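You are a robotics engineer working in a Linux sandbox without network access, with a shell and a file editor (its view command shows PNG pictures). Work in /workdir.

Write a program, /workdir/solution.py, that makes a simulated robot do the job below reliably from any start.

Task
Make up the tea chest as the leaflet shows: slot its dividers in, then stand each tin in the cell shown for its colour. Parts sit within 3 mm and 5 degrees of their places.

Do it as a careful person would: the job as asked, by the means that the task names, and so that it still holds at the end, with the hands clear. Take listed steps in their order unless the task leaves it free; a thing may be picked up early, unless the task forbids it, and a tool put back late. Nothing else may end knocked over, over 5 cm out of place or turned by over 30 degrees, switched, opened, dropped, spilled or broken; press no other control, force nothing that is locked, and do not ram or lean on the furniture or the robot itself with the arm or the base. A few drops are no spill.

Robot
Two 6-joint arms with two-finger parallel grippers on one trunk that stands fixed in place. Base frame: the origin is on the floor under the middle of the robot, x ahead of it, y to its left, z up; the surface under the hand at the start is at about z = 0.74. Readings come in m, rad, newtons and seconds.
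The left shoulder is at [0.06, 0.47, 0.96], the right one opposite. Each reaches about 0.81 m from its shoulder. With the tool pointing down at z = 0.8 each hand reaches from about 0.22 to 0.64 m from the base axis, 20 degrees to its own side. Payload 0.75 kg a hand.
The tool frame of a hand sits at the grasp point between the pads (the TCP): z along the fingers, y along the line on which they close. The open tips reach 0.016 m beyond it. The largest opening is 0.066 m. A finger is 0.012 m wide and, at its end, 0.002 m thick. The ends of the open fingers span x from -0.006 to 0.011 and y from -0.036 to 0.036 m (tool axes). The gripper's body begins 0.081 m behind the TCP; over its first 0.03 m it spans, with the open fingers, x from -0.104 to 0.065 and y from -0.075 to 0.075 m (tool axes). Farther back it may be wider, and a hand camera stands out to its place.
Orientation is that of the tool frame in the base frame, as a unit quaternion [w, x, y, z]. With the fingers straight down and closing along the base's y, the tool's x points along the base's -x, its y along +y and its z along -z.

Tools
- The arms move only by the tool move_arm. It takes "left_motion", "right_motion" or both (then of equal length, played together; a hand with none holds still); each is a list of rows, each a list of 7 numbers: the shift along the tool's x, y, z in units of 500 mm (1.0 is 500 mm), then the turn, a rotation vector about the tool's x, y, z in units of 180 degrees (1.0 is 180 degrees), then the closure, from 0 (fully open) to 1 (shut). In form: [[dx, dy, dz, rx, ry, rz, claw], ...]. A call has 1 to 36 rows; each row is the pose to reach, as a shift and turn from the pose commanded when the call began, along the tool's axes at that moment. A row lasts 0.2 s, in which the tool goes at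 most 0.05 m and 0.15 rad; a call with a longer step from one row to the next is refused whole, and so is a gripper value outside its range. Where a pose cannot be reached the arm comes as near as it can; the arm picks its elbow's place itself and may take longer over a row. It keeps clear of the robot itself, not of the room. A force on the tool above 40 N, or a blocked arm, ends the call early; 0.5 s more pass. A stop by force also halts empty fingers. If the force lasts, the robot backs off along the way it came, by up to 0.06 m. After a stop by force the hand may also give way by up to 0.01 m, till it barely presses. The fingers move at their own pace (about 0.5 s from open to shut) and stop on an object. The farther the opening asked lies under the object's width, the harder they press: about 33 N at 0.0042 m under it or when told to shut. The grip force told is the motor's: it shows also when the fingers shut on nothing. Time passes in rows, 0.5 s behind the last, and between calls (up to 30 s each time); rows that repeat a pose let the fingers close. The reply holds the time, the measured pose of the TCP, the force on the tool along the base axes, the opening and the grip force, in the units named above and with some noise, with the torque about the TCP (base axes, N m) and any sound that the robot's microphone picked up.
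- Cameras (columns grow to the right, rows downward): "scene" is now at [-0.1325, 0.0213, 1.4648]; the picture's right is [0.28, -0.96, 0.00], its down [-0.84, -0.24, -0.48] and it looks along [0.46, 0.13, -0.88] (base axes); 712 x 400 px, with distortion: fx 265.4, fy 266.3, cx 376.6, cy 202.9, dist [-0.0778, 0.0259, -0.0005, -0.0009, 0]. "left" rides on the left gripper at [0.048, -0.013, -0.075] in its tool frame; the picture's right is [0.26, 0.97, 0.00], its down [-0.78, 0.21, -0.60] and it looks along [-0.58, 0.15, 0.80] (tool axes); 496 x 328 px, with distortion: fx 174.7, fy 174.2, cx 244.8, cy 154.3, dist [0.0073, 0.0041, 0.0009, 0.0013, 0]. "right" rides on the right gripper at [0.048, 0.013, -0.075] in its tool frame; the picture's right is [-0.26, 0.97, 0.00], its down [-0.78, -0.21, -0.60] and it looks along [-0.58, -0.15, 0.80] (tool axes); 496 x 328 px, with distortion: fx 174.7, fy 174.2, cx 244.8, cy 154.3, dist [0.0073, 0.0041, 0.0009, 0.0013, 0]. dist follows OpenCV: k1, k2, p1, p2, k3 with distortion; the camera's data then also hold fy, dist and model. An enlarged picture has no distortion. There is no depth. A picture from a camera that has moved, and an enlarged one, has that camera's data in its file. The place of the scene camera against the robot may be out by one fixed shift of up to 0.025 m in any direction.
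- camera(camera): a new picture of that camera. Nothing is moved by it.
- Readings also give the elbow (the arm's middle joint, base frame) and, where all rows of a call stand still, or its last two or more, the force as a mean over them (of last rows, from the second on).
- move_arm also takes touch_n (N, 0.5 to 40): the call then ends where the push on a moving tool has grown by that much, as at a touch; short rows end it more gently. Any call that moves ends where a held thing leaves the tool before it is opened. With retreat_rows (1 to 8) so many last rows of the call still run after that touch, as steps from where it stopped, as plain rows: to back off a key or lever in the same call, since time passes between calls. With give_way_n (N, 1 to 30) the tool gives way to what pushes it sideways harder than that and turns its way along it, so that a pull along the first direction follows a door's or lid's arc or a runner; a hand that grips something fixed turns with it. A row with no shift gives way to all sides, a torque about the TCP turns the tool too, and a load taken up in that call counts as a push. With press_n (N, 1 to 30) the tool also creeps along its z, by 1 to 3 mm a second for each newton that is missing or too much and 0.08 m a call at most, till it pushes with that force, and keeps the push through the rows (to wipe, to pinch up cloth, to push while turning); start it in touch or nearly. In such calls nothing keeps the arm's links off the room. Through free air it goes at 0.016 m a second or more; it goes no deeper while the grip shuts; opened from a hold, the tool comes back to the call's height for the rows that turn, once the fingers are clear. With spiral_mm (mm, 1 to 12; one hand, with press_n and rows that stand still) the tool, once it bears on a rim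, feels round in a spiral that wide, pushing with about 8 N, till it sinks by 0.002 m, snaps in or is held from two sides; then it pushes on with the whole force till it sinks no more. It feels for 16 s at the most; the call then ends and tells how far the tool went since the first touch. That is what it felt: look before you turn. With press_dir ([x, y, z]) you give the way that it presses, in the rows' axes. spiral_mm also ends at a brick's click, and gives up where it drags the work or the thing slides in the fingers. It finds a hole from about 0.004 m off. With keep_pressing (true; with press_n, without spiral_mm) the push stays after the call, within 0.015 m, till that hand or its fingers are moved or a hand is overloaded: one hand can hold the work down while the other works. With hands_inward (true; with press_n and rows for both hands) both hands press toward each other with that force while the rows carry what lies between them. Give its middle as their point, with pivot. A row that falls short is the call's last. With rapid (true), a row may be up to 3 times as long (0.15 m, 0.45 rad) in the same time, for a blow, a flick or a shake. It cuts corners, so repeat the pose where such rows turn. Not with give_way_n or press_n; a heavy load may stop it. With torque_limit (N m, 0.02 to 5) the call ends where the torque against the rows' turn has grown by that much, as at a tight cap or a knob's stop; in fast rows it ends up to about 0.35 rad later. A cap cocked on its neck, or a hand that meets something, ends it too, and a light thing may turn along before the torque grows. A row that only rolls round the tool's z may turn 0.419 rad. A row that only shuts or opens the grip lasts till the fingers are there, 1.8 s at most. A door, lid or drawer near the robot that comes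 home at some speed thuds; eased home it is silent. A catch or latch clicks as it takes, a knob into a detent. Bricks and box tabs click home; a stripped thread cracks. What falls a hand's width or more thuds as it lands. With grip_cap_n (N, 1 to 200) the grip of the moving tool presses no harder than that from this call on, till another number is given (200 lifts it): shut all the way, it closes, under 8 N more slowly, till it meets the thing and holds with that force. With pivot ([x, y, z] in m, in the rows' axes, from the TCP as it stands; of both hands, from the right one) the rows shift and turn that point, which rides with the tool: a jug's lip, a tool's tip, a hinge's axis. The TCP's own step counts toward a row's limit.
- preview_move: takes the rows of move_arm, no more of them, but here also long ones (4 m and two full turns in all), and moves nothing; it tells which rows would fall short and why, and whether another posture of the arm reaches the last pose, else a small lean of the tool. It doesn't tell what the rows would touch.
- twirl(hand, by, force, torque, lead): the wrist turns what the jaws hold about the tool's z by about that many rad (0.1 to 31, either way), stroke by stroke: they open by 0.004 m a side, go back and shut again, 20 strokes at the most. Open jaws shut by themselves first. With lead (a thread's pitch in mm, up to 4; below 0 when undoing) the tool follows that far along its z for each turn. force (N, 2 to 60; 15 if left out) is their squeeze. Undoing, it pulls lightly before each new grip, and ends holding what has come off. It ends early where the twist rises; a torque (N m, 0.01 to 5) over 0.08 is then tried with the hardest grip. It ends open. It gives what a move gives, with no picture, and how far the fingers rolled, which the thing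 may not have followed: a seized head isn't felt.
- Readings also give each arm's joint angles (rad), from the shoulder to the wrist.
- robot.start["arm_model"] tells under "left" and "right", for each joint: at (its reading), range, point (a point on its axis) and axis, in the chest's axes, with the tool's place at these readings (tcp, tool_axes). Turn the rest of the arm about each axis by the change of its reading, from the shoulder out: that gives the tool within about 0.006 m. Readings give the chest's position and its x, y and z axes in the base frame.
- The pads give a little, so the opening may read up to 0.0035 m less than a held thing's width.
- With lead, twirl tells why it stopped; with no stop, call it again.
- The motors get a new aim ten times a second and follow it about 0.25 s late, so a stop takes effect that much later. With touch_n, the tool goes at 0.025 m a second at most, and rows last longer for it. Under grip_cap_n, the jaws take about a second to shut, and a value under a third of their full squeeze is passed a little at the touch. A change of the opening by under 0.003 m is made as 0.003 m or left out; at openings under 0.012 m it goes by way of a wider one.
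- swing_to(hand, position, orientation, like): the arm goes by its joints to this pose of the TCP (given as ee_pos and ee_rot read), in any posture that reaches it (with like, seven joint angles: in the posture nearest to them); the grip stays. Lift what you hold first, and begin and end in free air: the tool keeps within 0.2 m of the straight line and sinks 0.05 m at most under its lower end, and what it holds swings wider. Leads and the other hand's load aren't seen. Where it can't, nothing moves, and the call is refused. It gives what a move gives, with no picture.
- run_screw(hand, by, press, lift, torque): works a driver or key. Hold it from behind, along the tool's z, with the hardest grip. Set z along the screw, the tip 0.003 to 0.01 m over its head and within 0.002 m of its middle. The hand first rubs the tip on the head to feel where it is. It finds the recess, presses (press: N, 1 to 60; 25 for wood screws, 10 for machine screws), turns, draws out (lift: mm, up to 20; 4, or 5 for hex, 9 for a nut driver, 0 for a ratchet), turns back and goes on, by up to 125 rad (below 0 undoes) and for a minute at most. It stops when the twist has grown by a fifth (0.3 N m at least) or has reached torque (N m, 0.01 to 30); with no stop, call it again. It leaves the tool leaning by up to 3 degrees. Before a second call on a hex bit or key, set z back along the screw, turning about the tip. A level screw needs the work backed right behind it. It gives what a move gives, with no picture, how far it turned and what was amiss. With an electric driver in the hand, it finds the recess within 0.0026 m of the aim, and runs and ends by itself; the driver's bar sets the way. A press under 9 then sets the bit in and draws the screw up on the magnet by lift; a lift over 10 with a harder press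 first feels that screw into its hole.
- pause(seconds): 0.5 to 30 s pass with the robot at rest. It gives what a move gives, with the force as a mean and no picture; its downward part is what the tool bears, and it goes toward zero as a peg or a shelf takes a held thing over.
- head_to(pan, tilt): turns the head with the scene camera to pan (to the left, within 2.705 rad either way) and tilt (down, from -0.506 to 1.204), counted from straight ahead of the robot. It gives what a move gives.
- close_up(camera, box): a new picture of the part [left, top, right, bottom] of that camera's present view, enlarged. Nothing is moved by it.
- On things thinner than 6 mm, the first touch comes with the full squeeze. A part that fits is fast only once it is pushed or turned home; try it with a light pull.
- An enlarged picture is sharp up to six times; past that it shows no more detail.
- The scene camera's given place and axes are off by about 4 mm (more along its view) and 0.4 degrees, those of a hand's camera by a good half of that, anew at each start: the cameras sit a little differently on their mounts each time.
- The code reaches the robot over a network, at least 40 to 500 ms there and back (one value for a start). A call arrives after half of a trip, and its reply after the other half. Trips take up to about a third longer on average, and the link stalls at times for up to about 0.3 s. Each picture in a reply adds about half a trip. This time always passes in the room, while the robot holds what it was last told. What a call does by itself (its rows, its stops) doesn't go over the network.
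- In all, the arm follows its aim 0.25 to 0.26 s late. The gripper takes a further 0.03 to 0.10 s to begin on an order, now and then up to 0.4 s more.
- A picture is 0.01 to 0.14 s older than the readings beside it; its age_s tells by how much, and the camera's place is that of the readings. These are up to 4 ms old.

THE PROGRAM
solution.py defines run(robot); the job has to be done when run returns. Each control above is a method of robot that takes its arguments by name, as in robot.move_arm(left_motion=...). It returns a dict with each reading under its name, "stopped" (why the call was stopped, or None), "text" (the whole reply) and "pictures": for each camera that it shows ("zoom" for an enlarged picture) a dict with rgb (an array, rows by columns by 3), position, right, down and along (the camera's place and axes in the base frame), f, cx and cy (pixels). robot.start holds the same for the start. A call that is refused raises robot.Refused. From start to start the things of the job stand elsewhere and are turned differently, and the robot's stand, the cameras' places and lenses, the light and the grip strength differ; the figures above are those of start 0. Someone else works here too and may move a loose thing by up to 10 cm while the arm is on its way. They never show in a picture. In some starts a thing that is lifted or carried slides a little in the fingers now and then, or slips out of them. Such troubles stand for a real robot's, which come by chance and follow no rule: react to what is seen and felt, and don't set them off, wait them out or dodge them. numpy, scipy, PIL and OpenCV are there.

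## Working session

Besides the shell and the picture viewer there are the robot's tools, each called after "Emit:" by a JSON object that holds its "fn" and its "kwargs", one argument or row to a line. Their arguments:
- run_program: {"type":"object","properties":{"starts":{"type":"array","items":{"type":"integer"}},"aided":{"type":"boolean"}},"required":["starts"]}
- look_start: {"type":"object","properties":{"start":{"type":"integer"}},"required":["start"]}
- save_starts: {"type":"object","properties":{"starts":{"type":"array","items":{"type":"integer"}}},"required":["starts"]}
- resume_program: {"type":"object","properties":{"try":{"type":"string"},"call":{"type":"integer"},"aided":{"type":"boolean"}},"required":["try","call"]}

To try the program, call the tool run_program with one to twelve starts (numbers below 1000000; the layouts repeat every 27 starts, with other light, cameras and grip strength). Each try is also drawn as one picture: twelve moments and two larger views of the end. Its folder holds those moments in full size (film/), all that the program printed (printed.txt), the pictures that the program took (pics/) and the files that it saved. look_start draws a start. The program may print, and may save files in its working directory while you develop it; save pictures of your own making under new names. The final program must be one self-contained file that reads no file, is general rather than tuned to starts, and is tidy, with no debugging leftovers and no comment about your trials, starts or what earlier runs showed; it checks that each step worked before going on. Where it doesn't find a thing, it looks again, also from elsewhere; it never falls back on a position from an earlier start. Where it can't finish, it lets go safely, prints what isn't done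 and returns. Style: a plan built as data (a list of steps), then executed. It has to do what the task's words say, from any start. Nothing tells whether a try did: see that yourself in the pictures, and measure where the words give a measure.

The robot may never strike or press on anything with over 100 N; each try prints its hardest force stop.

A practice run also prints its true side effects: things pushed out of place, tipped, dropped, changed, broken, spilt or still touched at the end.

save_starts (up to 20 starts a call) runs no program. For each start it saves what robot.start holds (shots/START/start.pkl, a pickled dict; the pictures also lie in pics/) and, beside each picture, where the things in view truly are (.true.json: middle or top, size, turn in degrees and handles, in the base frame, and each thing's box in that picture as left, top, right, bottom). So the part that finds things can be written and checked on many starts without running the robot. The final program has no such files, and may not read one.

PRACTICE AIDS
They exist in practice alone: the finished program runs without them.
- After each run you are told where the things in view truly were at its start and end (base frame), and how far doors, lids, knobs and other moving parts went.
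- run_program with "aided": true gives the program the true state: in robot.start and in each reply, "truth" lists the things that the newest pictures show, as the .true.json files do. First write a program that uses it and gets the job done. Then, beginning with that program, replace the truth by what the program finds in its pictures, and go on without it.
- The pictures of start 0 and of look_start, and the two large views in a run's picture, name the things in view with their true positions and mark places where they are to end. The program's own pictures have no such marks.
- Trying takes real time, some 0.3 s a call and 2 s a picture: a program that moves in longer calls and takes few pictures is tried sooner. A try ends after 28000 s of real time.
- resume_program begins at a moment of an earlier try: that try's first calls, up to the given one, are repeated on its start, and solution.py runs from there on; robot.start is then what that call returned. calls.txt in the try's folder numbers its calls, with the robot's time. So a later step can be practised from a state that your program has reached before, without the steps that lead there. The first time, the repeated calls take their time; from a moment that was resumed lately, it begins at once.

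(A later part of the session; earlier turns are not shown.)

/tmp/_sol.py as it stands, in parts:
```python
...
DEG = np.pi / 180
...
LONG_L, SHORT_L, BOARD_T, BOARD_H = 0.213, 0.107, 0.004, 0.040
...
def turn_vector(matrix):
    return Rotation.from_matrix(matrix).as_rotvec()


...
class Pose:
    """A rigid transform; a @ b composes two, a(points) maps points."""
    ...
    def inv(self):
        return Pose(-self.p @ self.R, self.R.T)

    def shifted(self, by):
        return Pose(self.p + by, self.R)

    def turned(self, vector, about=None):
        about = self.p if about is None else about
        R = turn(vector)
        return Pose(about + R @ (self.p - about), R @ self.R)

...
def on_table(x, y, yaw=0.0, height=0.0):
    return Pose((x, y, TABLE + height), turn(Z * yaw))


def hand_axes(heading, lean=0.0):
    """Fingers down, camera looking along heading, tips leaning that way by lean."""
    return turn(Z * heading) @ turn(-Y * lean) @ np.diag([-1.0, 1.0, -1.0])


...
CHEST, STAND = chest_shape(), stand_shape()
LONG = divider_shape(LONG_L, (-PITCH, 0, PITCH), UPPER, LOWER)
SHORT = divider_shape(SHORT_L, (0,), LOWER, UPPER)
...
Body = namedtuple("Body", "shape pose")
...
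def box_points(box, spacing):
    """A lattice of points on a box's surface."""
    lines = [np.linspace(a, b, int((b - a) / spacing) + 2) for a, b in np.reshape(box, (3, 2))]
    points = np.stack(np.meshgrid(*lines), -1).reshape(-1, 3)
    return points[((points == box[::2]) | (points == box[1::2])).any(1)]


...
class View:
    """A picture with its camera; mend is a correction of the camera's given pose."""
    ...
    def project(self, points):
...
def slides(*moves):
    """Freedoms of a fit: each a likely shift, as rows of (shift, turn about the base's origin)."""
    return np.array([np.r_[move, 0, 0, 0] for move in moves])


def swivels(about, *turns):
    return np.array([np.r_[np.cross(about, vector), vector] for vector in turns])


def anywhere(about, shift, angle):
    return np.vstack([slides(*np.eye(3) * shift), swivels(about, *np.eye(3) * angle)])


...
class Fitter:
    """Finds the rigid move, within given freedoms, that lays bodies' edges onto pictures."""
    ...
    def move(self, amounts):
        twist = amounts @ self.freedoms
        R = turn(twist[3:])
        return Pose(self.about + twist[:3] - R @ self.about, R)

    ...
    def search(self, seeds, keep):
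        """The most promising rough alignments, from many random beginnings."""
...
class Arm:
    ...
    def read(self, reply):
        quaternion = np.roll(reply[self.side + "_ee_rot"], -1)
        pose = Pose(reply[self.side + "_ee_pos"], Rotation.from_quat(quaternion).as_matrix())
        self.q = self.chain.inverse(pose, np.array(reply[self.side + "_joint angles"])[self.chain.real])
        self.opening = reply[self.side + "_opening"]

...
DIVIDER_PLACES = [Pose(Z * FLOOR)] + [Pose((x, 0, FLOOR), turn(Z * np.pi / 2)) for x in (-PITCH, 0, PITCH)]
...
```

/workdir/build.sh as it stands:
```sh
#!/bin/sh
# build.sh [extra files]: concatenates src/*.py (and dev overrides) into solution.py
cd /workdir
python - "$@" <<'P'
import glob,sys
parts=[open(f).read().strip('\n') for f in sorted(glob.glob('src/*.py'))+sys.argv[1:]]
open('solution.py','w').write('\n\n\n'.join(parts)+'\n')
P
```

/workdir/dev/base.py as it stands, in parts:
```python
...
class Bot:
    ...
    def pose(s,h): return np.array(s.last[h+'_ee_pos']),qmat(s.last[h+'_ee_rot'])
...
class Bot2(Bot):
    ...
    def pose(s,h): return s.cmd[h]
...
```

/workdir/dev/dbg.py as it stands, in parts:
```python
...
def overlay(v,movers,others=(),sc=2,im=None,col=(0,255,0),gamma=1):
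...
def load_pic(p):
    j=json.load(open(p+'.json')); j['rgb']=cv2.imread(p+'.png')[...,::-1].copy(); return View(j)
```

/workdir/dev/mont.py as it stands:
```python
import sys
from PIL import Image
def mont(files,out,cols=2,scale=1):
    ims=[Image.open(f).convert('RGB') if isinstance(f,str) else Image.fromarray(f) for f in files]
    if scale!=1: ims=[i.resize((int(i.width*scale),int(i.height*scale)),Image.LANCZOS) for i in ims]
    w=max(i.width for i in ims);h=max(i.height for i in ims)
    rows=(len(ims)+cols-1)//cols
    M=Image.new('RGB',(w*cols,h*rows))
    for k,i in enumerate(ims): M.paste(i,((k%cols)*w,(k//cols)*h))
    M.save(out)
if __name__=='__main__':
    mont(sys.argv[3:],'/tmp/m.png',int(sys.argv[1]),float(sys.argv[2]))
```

```bash
cd /workdir && awk '/PUT_IN first short/,/PUT_IN second short/' runs/020_start3/trace.txt | grep -v -E "truth (green|yellow|red|cream|blue|black|orange|purple|leaf|rusty)" | head -75 | cut -c1-200
```

```text
[55 120s] PUT_IN first short divider
[55 120s] TAKE first short divider left cost 1.1 lean 0 grip [-22.   0.  31.]
[56 125s]     l n16 free err [3.11 0.84 3.51] [ 0.06 -0.48  0.09] dq [-1.8 -2.8 -9.6 -1.9  4.1  0.9] z 108.2 op 66.0
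[57 125s]   fit21 stand v1 sc 0.75 n 311 d [ 0.62 -0.84 -2.13] [-0.29  0.12 -0.12] sd [0.12 0.18 0.29 0.25 0.18 0.13]
[57 125s]   fit22 short v1 sc 0.72 n 39 d [-0.07  0.    0.  ] [-0.02  0.   -0.02] sd [0.38 1.15 0.   0.03 0.59 0.25]
[59 129s]     l n5 free err [ 1.07 -0.37  1.65] [-0.07 -0.3   0.16] dq [ 0.3 -3.5 -1.   1.3 -0.8  2.3] z 68.5 op 24.1
[60 131s]     l n4 free err [-1.72 -0.2  -1.5 ] [ 0.    0.52 -0.07] dq [ 0.5  3.7 -0.   0.9  5.4 -1.4] z 51.3 op 24.1
[61 132s]     l n2 free err [ 0.95 -0.54  1.37] [-0.09 -0.53  0.05] dq [ 0.7 -5.2  3.5  1.4 -7.7  0.6] z 48.2 op 24.1
[63 136s]     l n6 cont err [1.47 0.44 0.8 ] [ 0.27 -0.01 -0.05] dq [ 1.   1.9 -7.  -6.2  5.3  4.2] z 68.8 op 2.8
[64 138s]     l n6 free err [ 0.54 -0.39  1.46] [-0.1  -0.03 -0.15] dq [-0.  -1.3 -3.7  2.1  4.2 -3.7] z 132.4 op 2.8
[64 138s] SLOT left 
[65 144s]     l n25 free err [ 0.02  0.65 -2.15] [-0.23  0.19  0.07] dq [-2.6 -0.4  8.4  5.1 -9.8 -3.2] z 128.7 op 2.8
[65 144s] OBSERVE left  
[66 144s]   fit23 chest v1 sc 0.75 n 484 d [-0.29 -0.48 -0.31] [0.17 0.28 0.02] sd [0.13 0.14 0.2  0.15 0.13 0.07]
[67 144s]   fit24 chest v1 sc 0.83 n 636 d [-0.92  0.8   0.4 ] [-0.34 -0.28  1.07] sd [0.27 0.12 0.43 0.11 0.07 0.06]
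[67 144s]   fit25 short v2 sc 0.65 n 89 d [ 0.34 -0.55 -1.82] [-0.22  0.24  0.01] sd [0.29 0.31 0.75 0.68 0.49 0.19]
[67 144s] hold: pad in part [-22.03  -0.31  34.13] lat 0.31 roll,yaw [ 0.28 -0.12] lean -0.3
[67 144s]    truth [0.317, 0.023, 0.844] -55.0 0 mine [314.39  22.1  842.76]
[68 148s]     l n8 free err [ 2.65 -2.52  3.19] [-0.42 -0.39 -0.45] dq [ -1.2   1.3 -13.7  -2.4   2.6  -8.2] z 136.0 op 2.8
[69 149s]     l n2 free err [-0.57  1.01 -1.27] [-0.07  0.39  0.27] dq [-2.6 -0.4  5.   7.3 -2.6 -0.7] z 112.4 op 2.8
[69 149s] OBSERVE left  
[70 149s]   fit26 chest v1 sc 0.74 n 551 d [ 0.16 -0.24  0.18] [-0.07  0.2   0.12] sd [0.11 0.1  0.19 0.14 0.12 0.05]
[71 149s]   fit27 chest v1 sc 0.82 n 570 d [-1.28  1.14  0.52] [-0.33 -0.12  0.88] sd [0.31 0.16 0.56 0.13 0.09 0.07]
[71 149s]   fit28 short v2 sc 0.53 n 60 d [0.28 0.16 0.17] [-0.2  -0.04 -0.01] sd [0.46 0.21 0.58 0.29 0.48 0.19]
[71 149s] hold: pad in part [-22.89  -0.07  34.34] lat 0.07 roll,yaw [ 0.21 -0.06] lean -0.41
[71 149s]    truth [0.324, 0.038, 0.829] -10.0 5 mine [322.68  37.02 827.91]
[71 149s] ENTER left  
[72 152s]     l n2 free err [-0.18 -0.18 -0.45] [0.17 0.31 0.27] dq [-0.8  4.1 -6.1  4.   7.3  1.6] z 104.7 op 2.8
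[73 153s]     l n2 free err [-0.51  1.12  0.13] [ 0.32 -0.27  0.23] dq [ 2.7 -2.   3.4 -8.1  2.1 10.5] z 99.2 op 2.8
[74 155s]     l n5 cont err [ 0.32  0.84 -0.35] [-0.02 -0.08  0.16] dq [-0.9 -1.6  4.4 -1.7 -3.5  3. ] z 89.8 op 2.8
[75 157s]     l n4 cont err [ 2.36  1.61 -0.94] [-0.17 -0.07  0.71] dq [-5.8 -0.7  5.1 -0.4 -7.   7.3] z 89.2 op 2.8
[76 162s]     l n22 cont err [0.77 0.59 3.17] [ 0.14 -0.07  0.08] dq [-1.  -4.6 -3.5 -2.6  9.6  1.5] z 88.6 op 2.8
[76 162s] PRESS_HOME left 
[77 165s]     l n6 cont err [-1.29 -0.7   6.3 ] [-0.44  0.03 -0.23] dq [  1.3 -14.6   3.4   4.8   4.7  -5.1] z 78.6 op 2.8
[77 165s] TROUBLE the first short divider sticks on its way down
[77 165s] RECOVER
[78 168s]     l n13 cont err [ 0.63  2.37 -1.8 ] [ 0.22 -0.07  0.33] dq [-2.3 -2.1  9.9 -3.2 -5.1  4.6] z 150.9 op 2.8
[78 168s] SURVEY
[79 176s]     l n32 free err [-0.93 -1.1   1.  ] [ 0.05 -0.21  0.41] dq [ 3.5 -6.1  5.8 -1.5 -3.3 11.3] z 131.9 op 2.8
[80 176s]   fit29 chest v1 sc 0.91 n 280 d [0.33 0.61 0.08] [-0.08 -0.06 -1.67] sd [0.9  0.36 1.34 0.24 0.21 0.18]
[80 176s]    truth bamboo tea chest [0.336, 0.089, 0.763] 79.0 0
[80 176s]    truth long divider [0.336, 0.089, 0.77] -101.0 2
[80 176s]    truth short divider [0.397, 0.419, 0.766] -86.0 0
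[80 176s]    truth short divider [0.433, 0.422, 0.766] -86.0 0
[80 176s]    truth short divider [0.468, 0.422, 0.853] -86.0 8
[80 176s]    truth divider stand [0.451, 0.423, 0.749] -86.0 0
[80 176s]    mine chest [332.45  87.42 740.  ] 79.3 {'leaflet': [636, 159, 740], 'stand': [451, 422, 740], 'second short divider': [433, 421, 746], 'third short divider': [397, 419, 746], 'black tin':
[80 176s] PUT_IN first short divider
[80 176s] SLOT left 
[81 182s]     l n25 free err [-0.76  1.78  0.25] [0.11 0.23 0.07] dq [-1.5 -4.3  6.7  2.8  1.2 -1.3] z 133.3 op 2.8
[81 182s] OBSERVE left  
[82 182s]   fit30 chest v1 sc 0.66 n 499 d [ 0.37 -0.94 -0.38] [ 0.18  0.28 -1.09] sd [0.14 0.14 0.2  0.16 0.15 0.08]
[83 182s]   fit31 chest v1 sc 0.84 n 630 d [-1.09  1.08  0.43] [-0.36 -0.29  1.09] sd [0.27 0.12 0.43 0.11 0.07 0.05]
[83 182s]   fit32 short v2 sc 0.72 n 61 d [ 3.69 -0.12  1.82] [-0.17 -4.65  0.01] sd [0.97 1.38 1.83 1.88 1.28 0.2 ]
[83 182s] hold: pad in part [-23.88  -0.31  34.82] lat 0.31 roll,yaw [ 0.28 -0.02] lean 4.2
[83 182s]    truth [0.315, 0.023, 0.852] -55.0 8 mine [313.38  20.75 848.62]
[84 186s]     l n9 free err [ 0.04 -0.04 -2.06] [0.35 0.21 0.09] dq [-0.1  7.8 -6.3  0.1  5.7  1.7] z 131.2 op 2.8
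[85 188s]     l n2 free err [-1.1   1.11 -1.99] [ 0.06  0.26 -0.2 ] dq [-0.5 -0.   7.3  3.7 -4.2 -5.4] z 111.9 op 2.8
[85 188s] OBSERVE left  
[86 188s]   fit33 chest v1 sc 0.67 n 457 d [-0.1  -0.33 -0.17] [-0.16  0.05  0.06] sd [0.14 0.11 0.23 0.16 0.16 0.06]
[87 188s]   fit34 chest v1 sc 0.83 n 612 d [-0.87  1.32  0.  ] [-0.   -0.15  1.06] sd [0.3  0.13 0.47 0.11 0.07 0.06]
[87 188s]   fit35 short v2 sc 0.52 n 69 d [-0.12  0.65  0.15] [-0.18 -0.01 -0.03] sd [0.41 0.22 0.59 0.3  0.46 0.19]
[87 188s] hold: pad in part [-23.54  -0.03  34.95] lat 0.03 roll,yaw [ 0.22 -0.14] lean 3.95
[87 188s]    truth [0.322, 0.038, 0.831] -10.0 9 mine [320.81  37.   827.18]
[87 188s] ENTER left  
[88 191s]     l n2 free err [-0.13 -0.17 -0.74] [-0.04  0.02 -0.5 ] dq [ 0.1  1.   0.8  0.7 -2.4 -8.8] z 104.2 op 2.8
[89 192s]     l n2 free err [0.26 0.52 0.28] [ 0.29 -0.02 -0.06] dq [ 0.1  1.2 -3.2 -2.9  6.3  0.3] z 99.2 op 2.8
[90 194s]     l n5 cont err [ 0.49 -0.22  0.26] [-0.12 -0.3   0.44] dq [ 0.8 -1.7  2.2 -4.1 -4.8 10.5] z 90.2 op 2.8
[91 196s]     l n4 cont err [ 2.81  0.21 -0.53] [-0.24 -0.28  0.42] dq [-4.3  0.8  0.5 -2.6 -7.3  4.4] z 89.4 op 2.8
[92 202s]     l n23 cont err [2.32 0.41 0.47] [0.16 0.06 0.23] dq [-4.2  3.8 -8.7 -0.7  7.9  0.4] z 85.7 op 2.8
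[92 202s] PRESS_HOME left 
[93 204s]     l n6 cont err [ 0.32 -1.02  4.22] [-0.33 -0.08  0.17] dq [-0.3 -7.5 -1.9  2.   3.5  1.9] z 74.8 op 2.8
[94 206s]     l n6 cont err [ 0.16 -0.5  14.91] [-0.57 -0.04 -0.18] dq [ -1.4 -29.3  -0.8   4.1  21.4  -5.5] z 73.9 op 2.9
[94 206s] TROUBLE the first short divider sticks on its way down
[94 206s] RECOVER
```

```bash
cd /workdir && python dev/mont.py 2 0.7 runs/020_start3/fit_025_0.jpg runs/020_start3/fit_028_0.jpg runs/020_start3/fit_028_1.jpg runs/020_start3/fit_109_0.jpg
```

```text
(no output)
```

View /tmp/m.png

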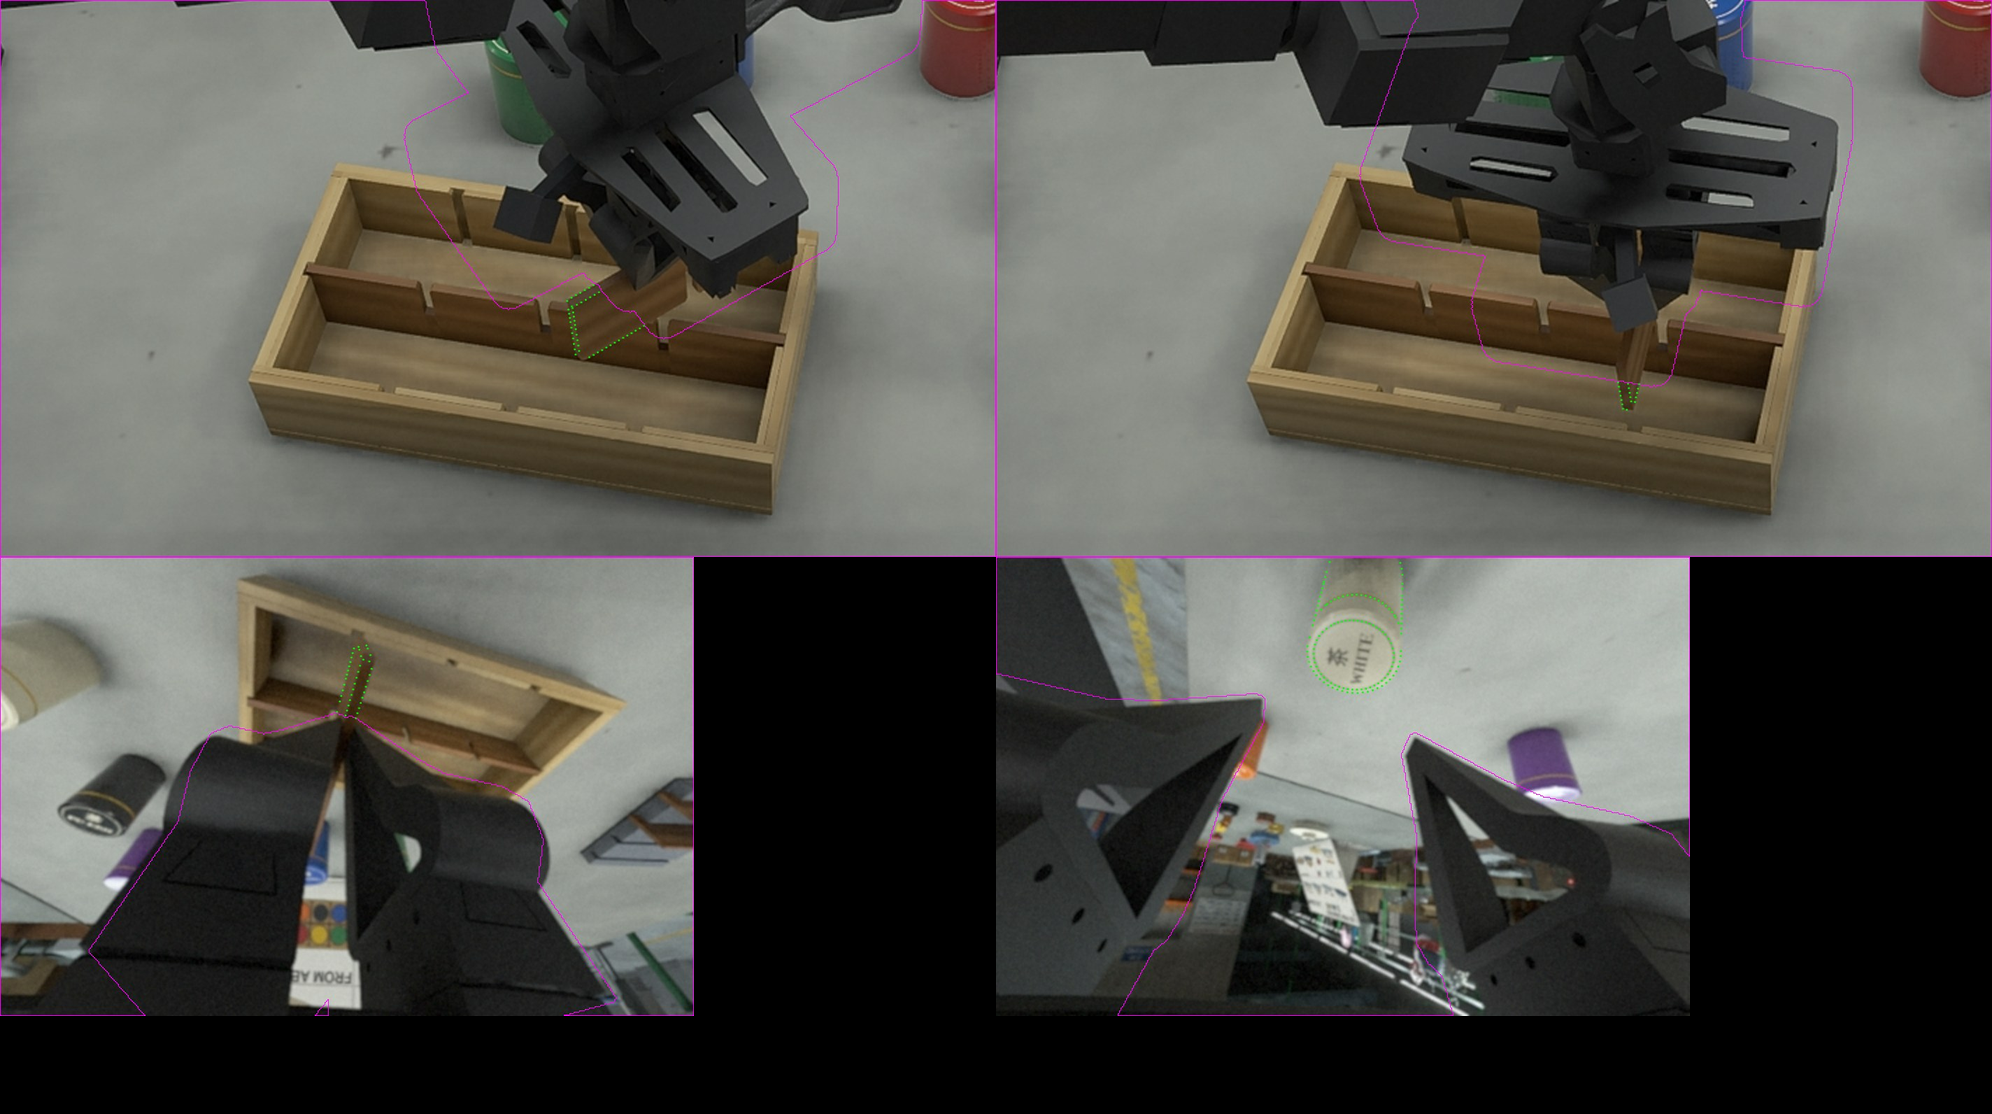

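```bash
cd /workdir && for s in 0 1 3 4; do echo == $s; grep -E "TAKE |hold:|   truth \[|TROUBLE|LET_GO|PUT_IN" runs/020_start$s/trace.txt | sed -E 's/^\[([0-9]+) [0-9]+s\] */\1 /' | python -c "
import sys,re
o=''
for l in sys.stdin:
    l=l.strip(); n,l=l.split(' ',1)
    if l.startswith('PUT_IN'): print(o); o=n+' '+l[7:13]
    elif l.startswith('TAKE'): m=re.search(r'(left|right) cost \S+ lean (\d+) grip \[\s*(\S+)',l); o+=f' [{m[1][0]} L{m[2]} x{m[3]}]'
    elif l.startswith('hold'): v=re.findall(r'-?\d+\.?\d*',l); o+=f' | x{float(v[0]):.1f} z{float(v[2]):.1f} L{-float(v[-1]):.1f}'
    elif l.startswith('truth'):
        v=[float(x) for x in re.findall(r'-?\d+\.?\d*',l)]; o+=f' (t{v[4]:.0f} dz{v[7]-v[2]*1e3:.1f})'
    elif l.startswith('TROUBLE'): o+=' FAIL'
print(o)"; done
```

```text
== 0

44 long d [l L10 x-15.] | x-14.0 z31.2 L9.7 (t0 dz-0.8) | x-13.6 z30.7 L10.1 (t2 dz-0.0)
73 first  [l L10 x-22.] | x-21.4 z30.9 L9.7 (t0 dz0.6) | x-21.3 z31.0 L9.7 (t4 dz0.0)
102 second [l L10 x-22.] | x-21.3 z29.7 L9.5 (t0 dz0.7) | x-21.1 z29.6 L9.6 (t4 dz1.1) FAIL
127 second | x-21.2 z29.7 L-0.2 (t10 dz0.9) | x-21.2 z29.5 L-0.2 (t4 dz0.6)
147 third  [l L10 x-22.] | x-21.8 z31.5 L9.4 (t0 dz-0.5) | x-21.7 z31.6 L9.4 (t4 dz-0.4)
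176 green  [r L0 x0.] [l L20 x-0.] | x0.6 z51.3 L19.9 (t0 dz-0.6)
214 yellow [r L0 x0.] [l L20 x-0.] | x0.1 z49.6 L19.7 (t1 dz-0.4)
252 red ti [l L20 x-0.] | x-1.0 z49.5 L20.0 (t1 dz-0.5)
278 cream  [r L20 x-0.] | x-1.0 z48.5 L20.2 (t1 dz-0.8)
301 blue t [r L10 x0.] [l L20 x-0.] | x-0.3 z50.4 L19.5 (t0 dz-0.6)
338 black  [r L0 x0.] [l L10 x0.] | x1.9 z52.5 L10.4 (t0 dz-0.8)
376 orange [r L0 x0.] FAIL
387 orange FAIL
390 orange FAIL
393 orange FAIL
396 orange FAIL
399 orange FAIL
== 1

40 long d [l L0 x-15.] | x-13.8 z28.8 L-0.2 (t0 dz0.7) | x-13.4 z29.6 L-0.1 (t2 dz-0.2) FAIL
66 long d | x-14.2 z29.0 L-10.9 (t11 dz0.5) | x-13.9 z29.3 L-10.9 (t2 dz-0.2)
86 first  [l L0 x-22.] | x-19.4 z29.8 L-0.1 (t1 dz0.4) | x-20.5 z29.6 L-0.2 (t5 dz0.8)
115 second [l L0 x-22.] | x-17.9 z27.2 L-0.6 (t0 dz3.4) | x-18.1 z27.3 L-0.6 (t4 dz3.4) FAIL
141 second FAIL
147 second FAIL
153 second FAIL
159 second | x-19.3 z29.6 L-14.1 (t20 dz-3.0) | x-19.8 z30.0 L-14.3 (t11 dz-2.2) FAIL
175 second | x-22.9 z30.2 L-17.9 (t13 dz-4.0) | x-22.8 z30.5 L-17.8 (t14 dz-4.8) FAIL
== 3

26 long d [l L0 x15.] | x14.1 z31.4 L0.3 (t1 dz-1.6) | x14.4 z33.2 L0.1 (t2 dz-1.4)
55 first  [l L0 x-22.] | x-22.0 z34.1 L0.3 (t0 dz-1.2) | x-22.9 z34.3 L0.4 (t5 dz-1.1) FAIL
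80 first  | x-23.9 z34.8 L-4.2 (t8 dz-3.4) | x-23.5 z35.0 L-4.0 (t9 dz-3.8) FAIL
97 first  | x-23.6 z34.7 L-6.6 (t4 dz-2.5) | x-23.4 z35.1 L-6.3 (t6 dz-3.2) FAIL
113 first  | x-20.8 z34.0 L-14.0 (t8 dz-1.8) | x-21.4 z33.8 L-14.1 (t6 dz-1.9)
133 second [l L0 x-22.] | x-22.7 z30.1 L0.1 (t0 dz-0.6) | x-23.2 z30.7 L0.3 (t5 dz-1.5) FAIL
158 second | x-22.4 z29.3 L8.0 (t8 dz-0.9) | x-22.3 z28.9 L8.1 (t4 dz0.2)
178 third  [l L0 x-22.] | x-21.1 z32.3 L-0.1 (t1 dz-0.4) | x-21.4 z32.4 L0.0 (t5 dz-0.7)
207 blue t [l L20 x-0.] | x-2.0 z50.5 L20.1 (t1 dz-0.8)
229 green  [l L10 x0.] | x-0.9 z51.4 L9.9 (t0 dz-1.3)
251 black  [r L20 x-0.] | x-0.8 z50.0 L19.9 (t0 dz-0.2)
274 yellow [r L10 x0.] | x0.2 z51.9 L10.5 (t0 dz-1.5)
296 red ti [r L29 x0.] | x4.2 z51.5 L30.1 (t0 dz0.4)
318 cream  [l L29 x0.] FAIL
324 cream  [l L29 x0.] FAIL
329 cream  [l L29 x0.] FAIL
334 cream  [l L29 x0.] FAIL
339 cream  [l L29 x0.] FAIL
344 cream  [l L29 x0.] FAIL
== 4

26 long d [l L10 x-15.] | x-14.5 z30.7 L9.9 (t0 dz-0.3) | x-14.1 z30.5 L10.2 (t2 dz0.1)
55 first  [l L0 x-22.] | x-21.5 z28.6 L-0.3 (t0 dz0.7) | x-21.4 z28.7 L-0.4 (t4 dz0.5)
84 second [l L10 x-22.] | x-21.8 z30.7 L9.3 (t0 dz-0.6) | x-21.6 z31.0 L9.5 (t4 dz-1.0)
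113 third  [l L10 x-22.] | x-21.7 z29.9 L9.6 (t0 dz0.4) | x-21.5 z30.2 L9.8 (t4 dz0.3)
142 purple [r L20 x-0.] | x1.4 z50.6 L20.5 (t1 dz-0.7)
166 cream  [r L20 x-0.] | x-1.3 z49.9 L19.6 (t0 dz-0.3)
188 orange [r L10 x0.] | x0.3 z50.7 L10.4 (t0 dz-1.0)
210 red ti [l L29 x0.] | x1.4 z48.5 L30.2 (t0 dz-0.5)
233 black  [l L10 x0.] | x-0.4 z49.0 L9.8 (t0 dz-1.2)
255 yellow [r L29 x0.] | x1.9 z48.7 L29.6 (t0 dz-0.3)
278 blue t [r L29 x0.] | x-0.7 z47.2 L29.6 (t1 dz-1.0)
300 green  [l L10 x0.] | x2.2 z51.8 L10.4 (t0 dz-0.9)
```

```bash
cd /workdir
cat > dev/t3.py <<'E'
def run(robot):
    L, R = Arm(robot, 'left'), Arm(robot, 'right')
    L.read(robot.start); R.read(robot.start)
    t = L.tool; mid = t((-0.02, 0, 0.03))
    def zoom(cam, pts):
        v = View(robot.camera(camera=cam)['pictures'][cam]); px = v.project(pts)
        half = v.size / 2 * np.clip((np.ptp(px, axis=0) / v.size).max(), 1 / 6, 1)
        m = np.clip((px.min(0) + px.max(0)) / 2, half, v.size - half)
        return robot.close_up(camera=cam, box=[int(e) for e in np.r_[m - half, m + half]])
    zoom('left', t(box_points(np.array([0.02, 0.045, -0.012, 0.012, 0, 0.045]), 1)))
    zoom('scene', mid + box_points(np.array([-1, 1, -1, 1, -.3, .3]) * .06, 1))
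    for eye in ((0.30, mid[1] - 0.27, 0.95), (0.50, mid[1] - 0.27, 0.95)):
        eye = np.array(eye); d = mid - eye; h = np.arctan2(d[1], d[0])
        Rm = hand_axes(h, np.arctan2(np.hypot(*d[:2]), -d[2]) - 17 * DEG); p = eye - Rm @ R.mount.p
        try: robot.swing_to(hand='right', position=p.tolist(), orientation=np.roll(Rotation.from_matrix(Rm).as_quat(), 1).tolist())
        except robot.Refused: continue
        zoom('right', mid + box_points(np.array([-1, 1, -1, 1, -.3, .3]) * .065, 1))
    raise SystemExit(1)
E
./build.sh dev/t3.py
```

```text
(no output)
```

Emit:
{"fn": "resume_program", "kwargs": {
  "try": "020_start3",
  "call": 77,
  "aided": true
}}

```text
start 3: the program crashed; ended at 173 s after 10 calls; force stops 0; side effects: chest cross is still touched; picture: runs/021_start3/film.png
truly, at the start (base frame, m): bamboo tea chest middle [0.338, 0.09, 0.763], turned 80.0 degrees; long divider middle [0.505, 0.427, 0.766], turned -86.0 degrees; short divider middle [0.398, 0.419, 0.766], turned -86.0 degrees; short divider middle [0.434, 0.422, 0.766], turned -86.0 degrees; short divider middle [0.47, 0.425, 0.766], turned -86.0 degrees; green tea tin middle [0.481, 0.103, 0.773], turned -115.0 degrees; yellow tea tin middle [0.403, -0.371, 0.773], turned 23.0 degrees; red tea tin middle [0.511, -0.109, 0.773], turned -9.0 degrees; cream tea tin middle [0.319, -0.157, 0.773], turned 112.0 degrees; blue tea tin middle [0.504, 0.02, 0.773], turned 94.0 degrees; black tea tin middle [0.427, -0.152, 0.773], turned 51.0 degrees; orange tea tin middle [0.286, -0.347, 0.773], turned -151.0 degrees; purple tea tin middle [0.549, -0.183, 0.773], turned 12.0 degrees; divider stand middle [0.452, 0.423, 0.749], turned -86.0 degrees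; leaflet middle [0.726, 0.159, 0.873], turned -89.0 degrees
truly, at the end (base frame, m): bamboo tea chest middle [0.336, 0.089, 0.763], turned 79.0 degrees; long divider middle [0.336, 0.088, 0.767], turned -101.0 degrees; short divider middle [0.397, 0.419, 0.766], turned -86.0 degrees; short divider middle [0.433, 0.422, 0.766], turned -86.0 degrees; short divider middle [0.324, 0.037, 0.797], turned -10.0 degrees; green tea tin middle [0.481, 0.103, 0.773], turned -115.0 degrees; yellow tea tin middle [0.403, -0.371, 0.773], turned 23.0 degrees; red tea tin middle [0.511, -0.109, 0.773], turned -9.0 degrees; cream tea tin middle [0.319, -0.157, 0.773], turned 112.0 degrees; blue tea tin middle [0.504, 0.02, 0.773], turned 94.0 degrees; black tea tin middle [0.427, -0.152, 0.773], turned 51.0 degrees; orange tea tin middle [0.286, -0.347, 0.773], turned -151.0 degrees; purple tea tin middle [0.549, -0.183, 0.773], turned 12.0 degrees; divider stand middle [0.451, 0.423, 0.749], turned -86.0 degrees; leaflet middle [0.726, 0.159, 0.873], turned -89.0 degrees
```

```bash
cd /workdir && cat runs/021_start3/printed.txt | tail -5; ls runs/021_start3/pics/*zoom.png; python dev/mont.py 2 1.3 runs/021_start3/pics/*zoom.png
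```

```text
runs/021_start3/pics/103_zoom.png
runs/021_start3/pics/105_zoom.png
runs/021_start3/pics/108_zoom.png
runs/021_start3/pics/111_zoom.png
```

View /tmp/m.png

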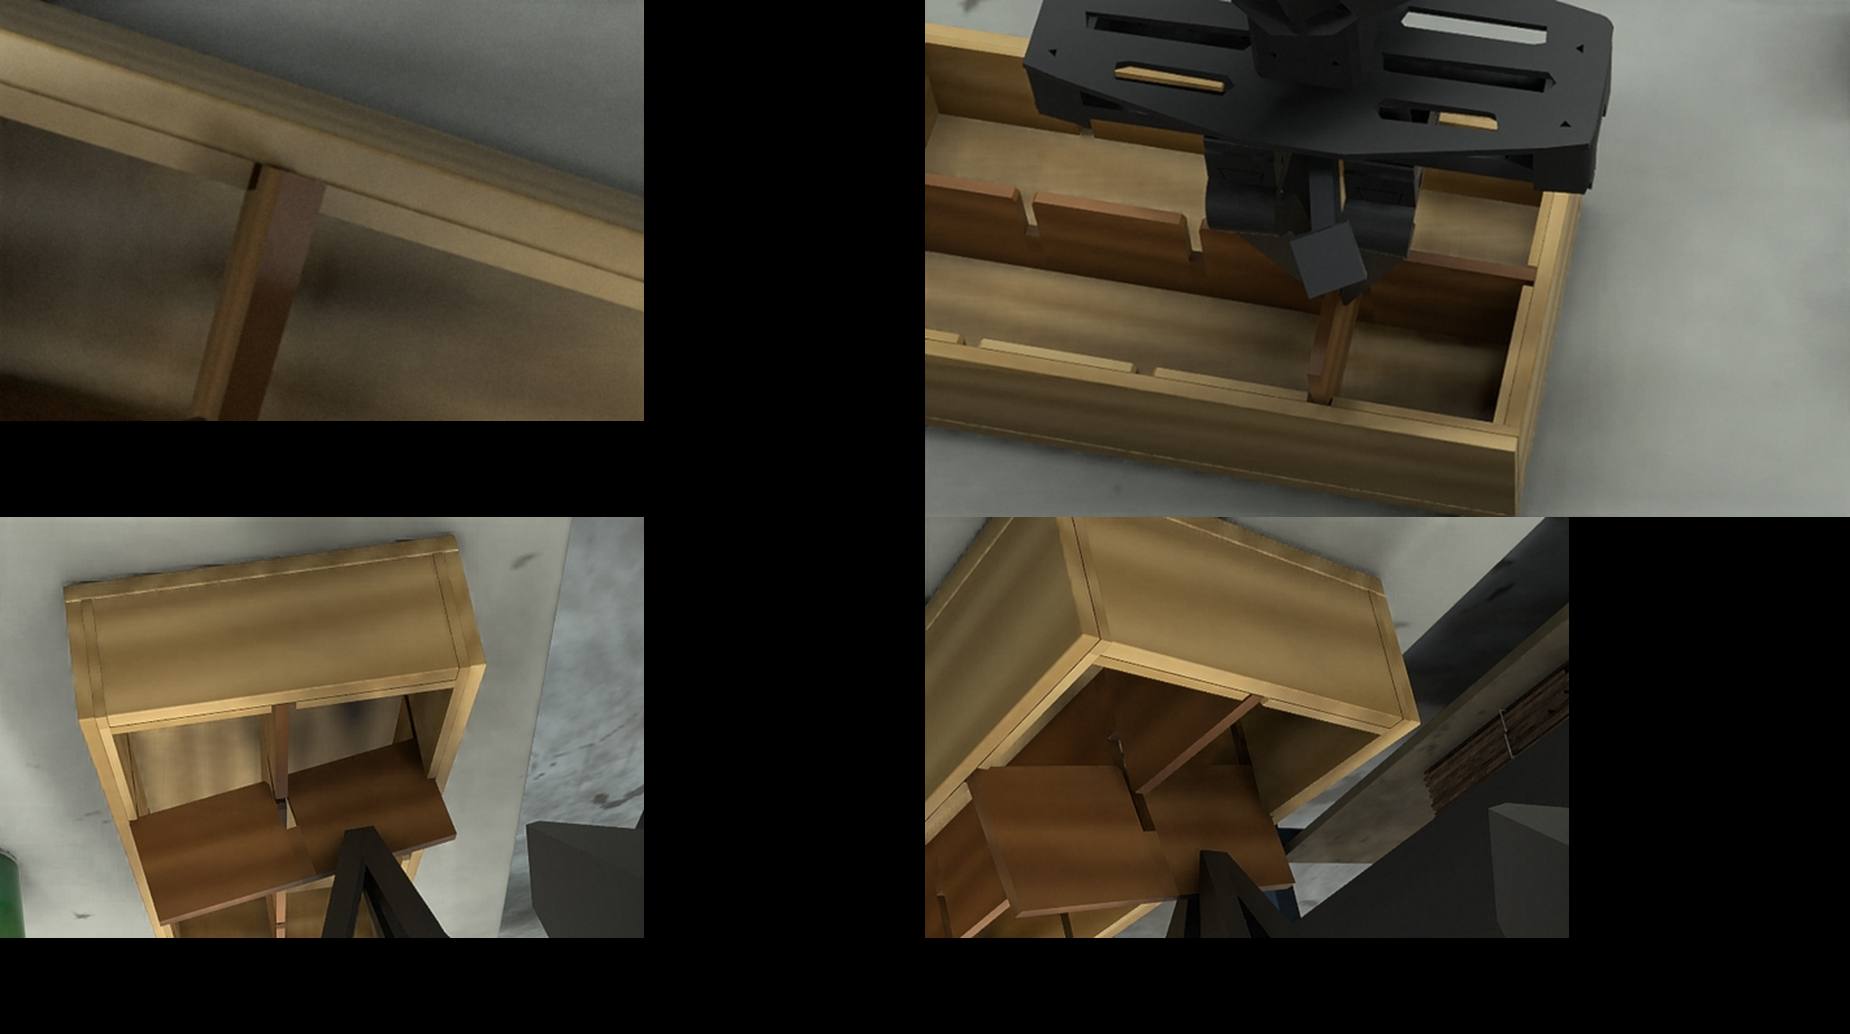

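Emit:
{"fn": "resume_program", "kwargs": {
  "try": "020_start3",
  "call": 155,
  "aided": true
}}

```text
start 3: the program crashed; ended at 353 s after 10 calls; force stops 0; side effects: chest cross is still touched; picture: runs/022_start3/film.png
truly, at the start (base frame, m): bamboo tea chest middle [0.338, 0.09, 0.763], turned 80.0 degrees; long divider middle [0.505, 0.427, 0.766], turned -86.0 degrees; short divider middle [0.398, 0.419, 0.766], turned -86.0 degrees; short divider middle [0.434, 0.422, 0.766], turned -86.0 degrees; short divider middle [0.47, 0.425, 0.766], turned -86.0 degrees; green tea tin middle [0.481, 0.103, 0.773], turned -115.0 degrees; yellow tea tin middle [0.403, -0.371, 0.773], turned 23.0 degrees; red tea tin middle [0.511, -0.109, 0.773], turned -9.0 degrees; cream tea tin middle [0.319, -0.157, 0.773], turned 112.0 degrees; blue tea tin middle [0.504, 0.02, 0.773], turned 94.0 degrees; black tea tin middle [0.427, -0.152, 0.773], turned 51.0 degrees; orange tea tin middle [0.286, -0.347, 0.773], turned -151.0 degrees; purple tea tin middle [0.549, -0.183, 0.773], turned 12.0 degrees; divider stand middle [0.452, 0.423, 0.749], turned -86.0 degrees; leaflet middle [0.726, 0.159, 0.873], turned -89.0 degrees
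truly, at the end (base frame, m): bamboo tea chest middle [0.337, 0.088, 0.763], turned 79.0 degrees; long divider middle [0.337, 0.087, 0.767], turned -101.0 degrees; short divider middle [0.397, 0.419, 0.766], turned -86.0 degrees; short divider middle [0.336, 0.087, 0.792], turned -11.0 degrees; short divider middle [0.326, 0.035, 0.767], turned -11.0 degrees; green tea tin middle [0.481, 0.103, 0.773], turned -115.0 degrees; yellow tea tin middle [0.403, -0.371, 0.773], turned 23.0 degrees; red tea tin middle [0.511, -0.109, 0.773], turned -9.0 degrees; cream tea tin middle [0.319, -0.157, 0.773], turned 112.0 degrees; blue tea tin middle [0.504, 0.02, 0.773], turned 94.0 degrees; black tea tin middle [0.427, -0.152, 0.773], turned 51.0 degrees; orange tea tin middle [0.286, -0.347, 0.773], turned -151.0 degrees; purple tea tin middle [0.549, -0.183, 0.773], turned 12.0 degrees; divider stand middle [0.451, 0.423, 0.749], turned -86.0 degrees; leaflet middle [0.726, 0.159, 0.873], turned -89.0 degrees
```

Emit:
{"fn": "resume_program", "kwargs": {
  "try": "020_start1",
  "call": 138,
  "aided": true
}}

```text
start 1: the program crashed; ended at 263 s after 10 calls; force stops 0; side effects: chest cross is still touched; picture: runs/023_start1/film.png
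truly, at the start (base frame, m): bamboo tea chest middle [0.333, -0.002, 0.763], turned 111.0 degrees; long divider middle [0.465, 0.246, 0.766], turned -61.0 degrees; short divider middle [0.371, 0.193, 0.766], turned -61.0 degrees; short divider middle [0.402, 0.211, 0.766], turned -61.0 degrees; short divider middle [0.434, 0.228, 0.766], turned -61.0 degrees; green tea tin middle [0.35, -0.295, 0.773], turned -134.0 degrees; yellow tea tin middle [0.274, -0.168, 0.773], turned 76.0 degrees; red tea tin middle [0.452, -0.414, 0.773], turned 5.0 degrees; cream tea tin middle [0.557, -0.165, 0.773], turned -2.0 degrees; blue tea tin middle [0.476, 0.014, 0.773], turned 158.0 degrees; black tea tin middle [0.258, -0.408, 0.773], turned 33.0 degrees; orange tea tin middle [0.477, -0.175, 0.773], turned 17.0 degrees; purple tea tin middle [0.547, -0.361, 0.773], turned 143.0 degrees; divider stand middle [0.418, 0.22, 0.749], turned -61.0 degrees; leaflet middle [0.73, -0.116, 0.873], turned -90.0 degrees
truly, at the end (base frame, m): bamboo tea chest middle [0.332, 0.018, 0.763], turned 110.0 degrees; long divider middle [0.332, 0.018, 0.767], turned -70.0 degrees; short divider middle [0.37, 0.193, 0.766], turned -61.0 degrees; short divider middle [0.336, 0.019, 0.79], turned 20.0 degrees; short divider middle [0.35, -0.032, 0.767], turned 20.0 degrees; green tea tin middle [0.35, -0.295, 0.773], turned -134.0 degrees; yellow tea tin middle [0.274, -0.168, 0.773], turned 76.0 degrees; red tea tin middle [0.452, -0.414, 0.773], turned 5.0 degrees; cream tea tin middle [0.557, -0.165, 0.773], turned -2.0 degrees; blue tea tin middle [0.476, 0.014, 0.773], turned 158.0 degrees; black tea tin middle [0.258, -0.408, 0.773], turned 33.0 degrees; orange tea tin middle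 [0.477, -0.175, 0.773], turned 17.0 degrees; purple tea tin middle [0.547, -0.361, 0.773], turned 143.0 degrees; divider stand middle [0.417, 0.219, 0.749], turned -61.0 degrees; leaflet middle [0.73, -0.116, 0.873], turned -90.0 degrees
```

```bash
cd /workdir && cat > /tmp/t.py <<'E'
import sys,time; sys.path.insert(0,'dev')
from dbg import *
ims=[]
for run,C,x in (('021_start3',on_table(.336,.089,79*DEG),-1),('022_start3',on_table(.337,.088,79*DEG),0),('023_start1',on_table(.332,.018,110*DEG),0)):
    fs=sorted(glob.glob(f'runs/{run}/pics/*zoom.png'))[2:]; vs=[]
    L=Body(LONG,C@DIVIDER_PLACES[0])
    for f in fs:
        v=load_pic(f[:-4]); 
        mid=C.p; 
        # rough: large freedoms about the camera
        best=None
        for roll in (-6,-3,0,3,6):
          ax=v.pose.R@np.array([0,.6,.8])
          M=Pose().turned(ax*roll*DEG,v.pose.p)
          for k in range(1):
            ft=Fitter([v],[Body(CHEST,M@C),Body(LONG,M@L.pose)],anywhere(v.pose.p,.004,1.5*DEG)).run(seeds=600,keep=5)
            if best is None or ft.score*ft.count**.5>best[0]: best=(ft.score*ft.count**.5,ft.move@M,ft)
        v.pose=best[1].inv()@v.pose; vs.append(v); print(run,round(best[2].score,2),best[2].count)
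    bs=None
    for tilt in (-16,-8,0,8,16):
      P=(C@DIVIDER_PLACES[2+x]).shifted(Z*.027); P=P.turned(P.R[:,1]*tilt*DEG)
      ft=Fitter(vs,[Body(SHORT,P)],np.vstack([anywhere(P.p,.002,1*DEG),swivels(P.p,P.R[:,1]*3*DEG),slides(Z*.003)]),[Body(CHEST,C),L]).run(seeds=400)
      if bs is None or ft.score>bs[0].score: bs=ft,ft.move@P
    ft,P=bs; rel=(C@DIVIDER_PLACES[2+x]).inv()@P
    print(' sc',round(ft.score,2),'ends',rel([(-SHORT_L/2,0,0),(SHORT_L/2,0,0)])*1e3,'rot',turn_vector(rel.R)/DEG)
    for v in vs: ims.append(overlay(v,[Body(SHORT,P),Body(CHEST,C)],[L],gamma=.7)[::-1,::-1,::-1])
for i,im in enumerate(ims): cv2.imwrite(f'/tmp/o{i}.png',im)
E
python /tmp/t.py; python dev/mont.py 2 0.9 /tmp/o[2-5].png
```

```text
021_start3 0.52 715
021_start3 0.42 778
 sc 0.49 ends [[-54.49  -0.19  38.77]
 [ 51.22  -0.18  22.24]] rot [-0.31  8.89  0.03]
022_start3 0.54 959
022_start3 0.43 1004
 sc 0.43 ends [[-48.39   0.84  23.27]
 [ 57.26   1.05  40.21]] rot [-0.96 -9.11  0.04]
023_start1 0.49 1163
023_start1 0.4 1000
 sc 0.42 ends [[-54.68   0.55  39.95]
 [ 45.93   0.85   3.53]] rot [-0.17 19.9   0.2 ]
```

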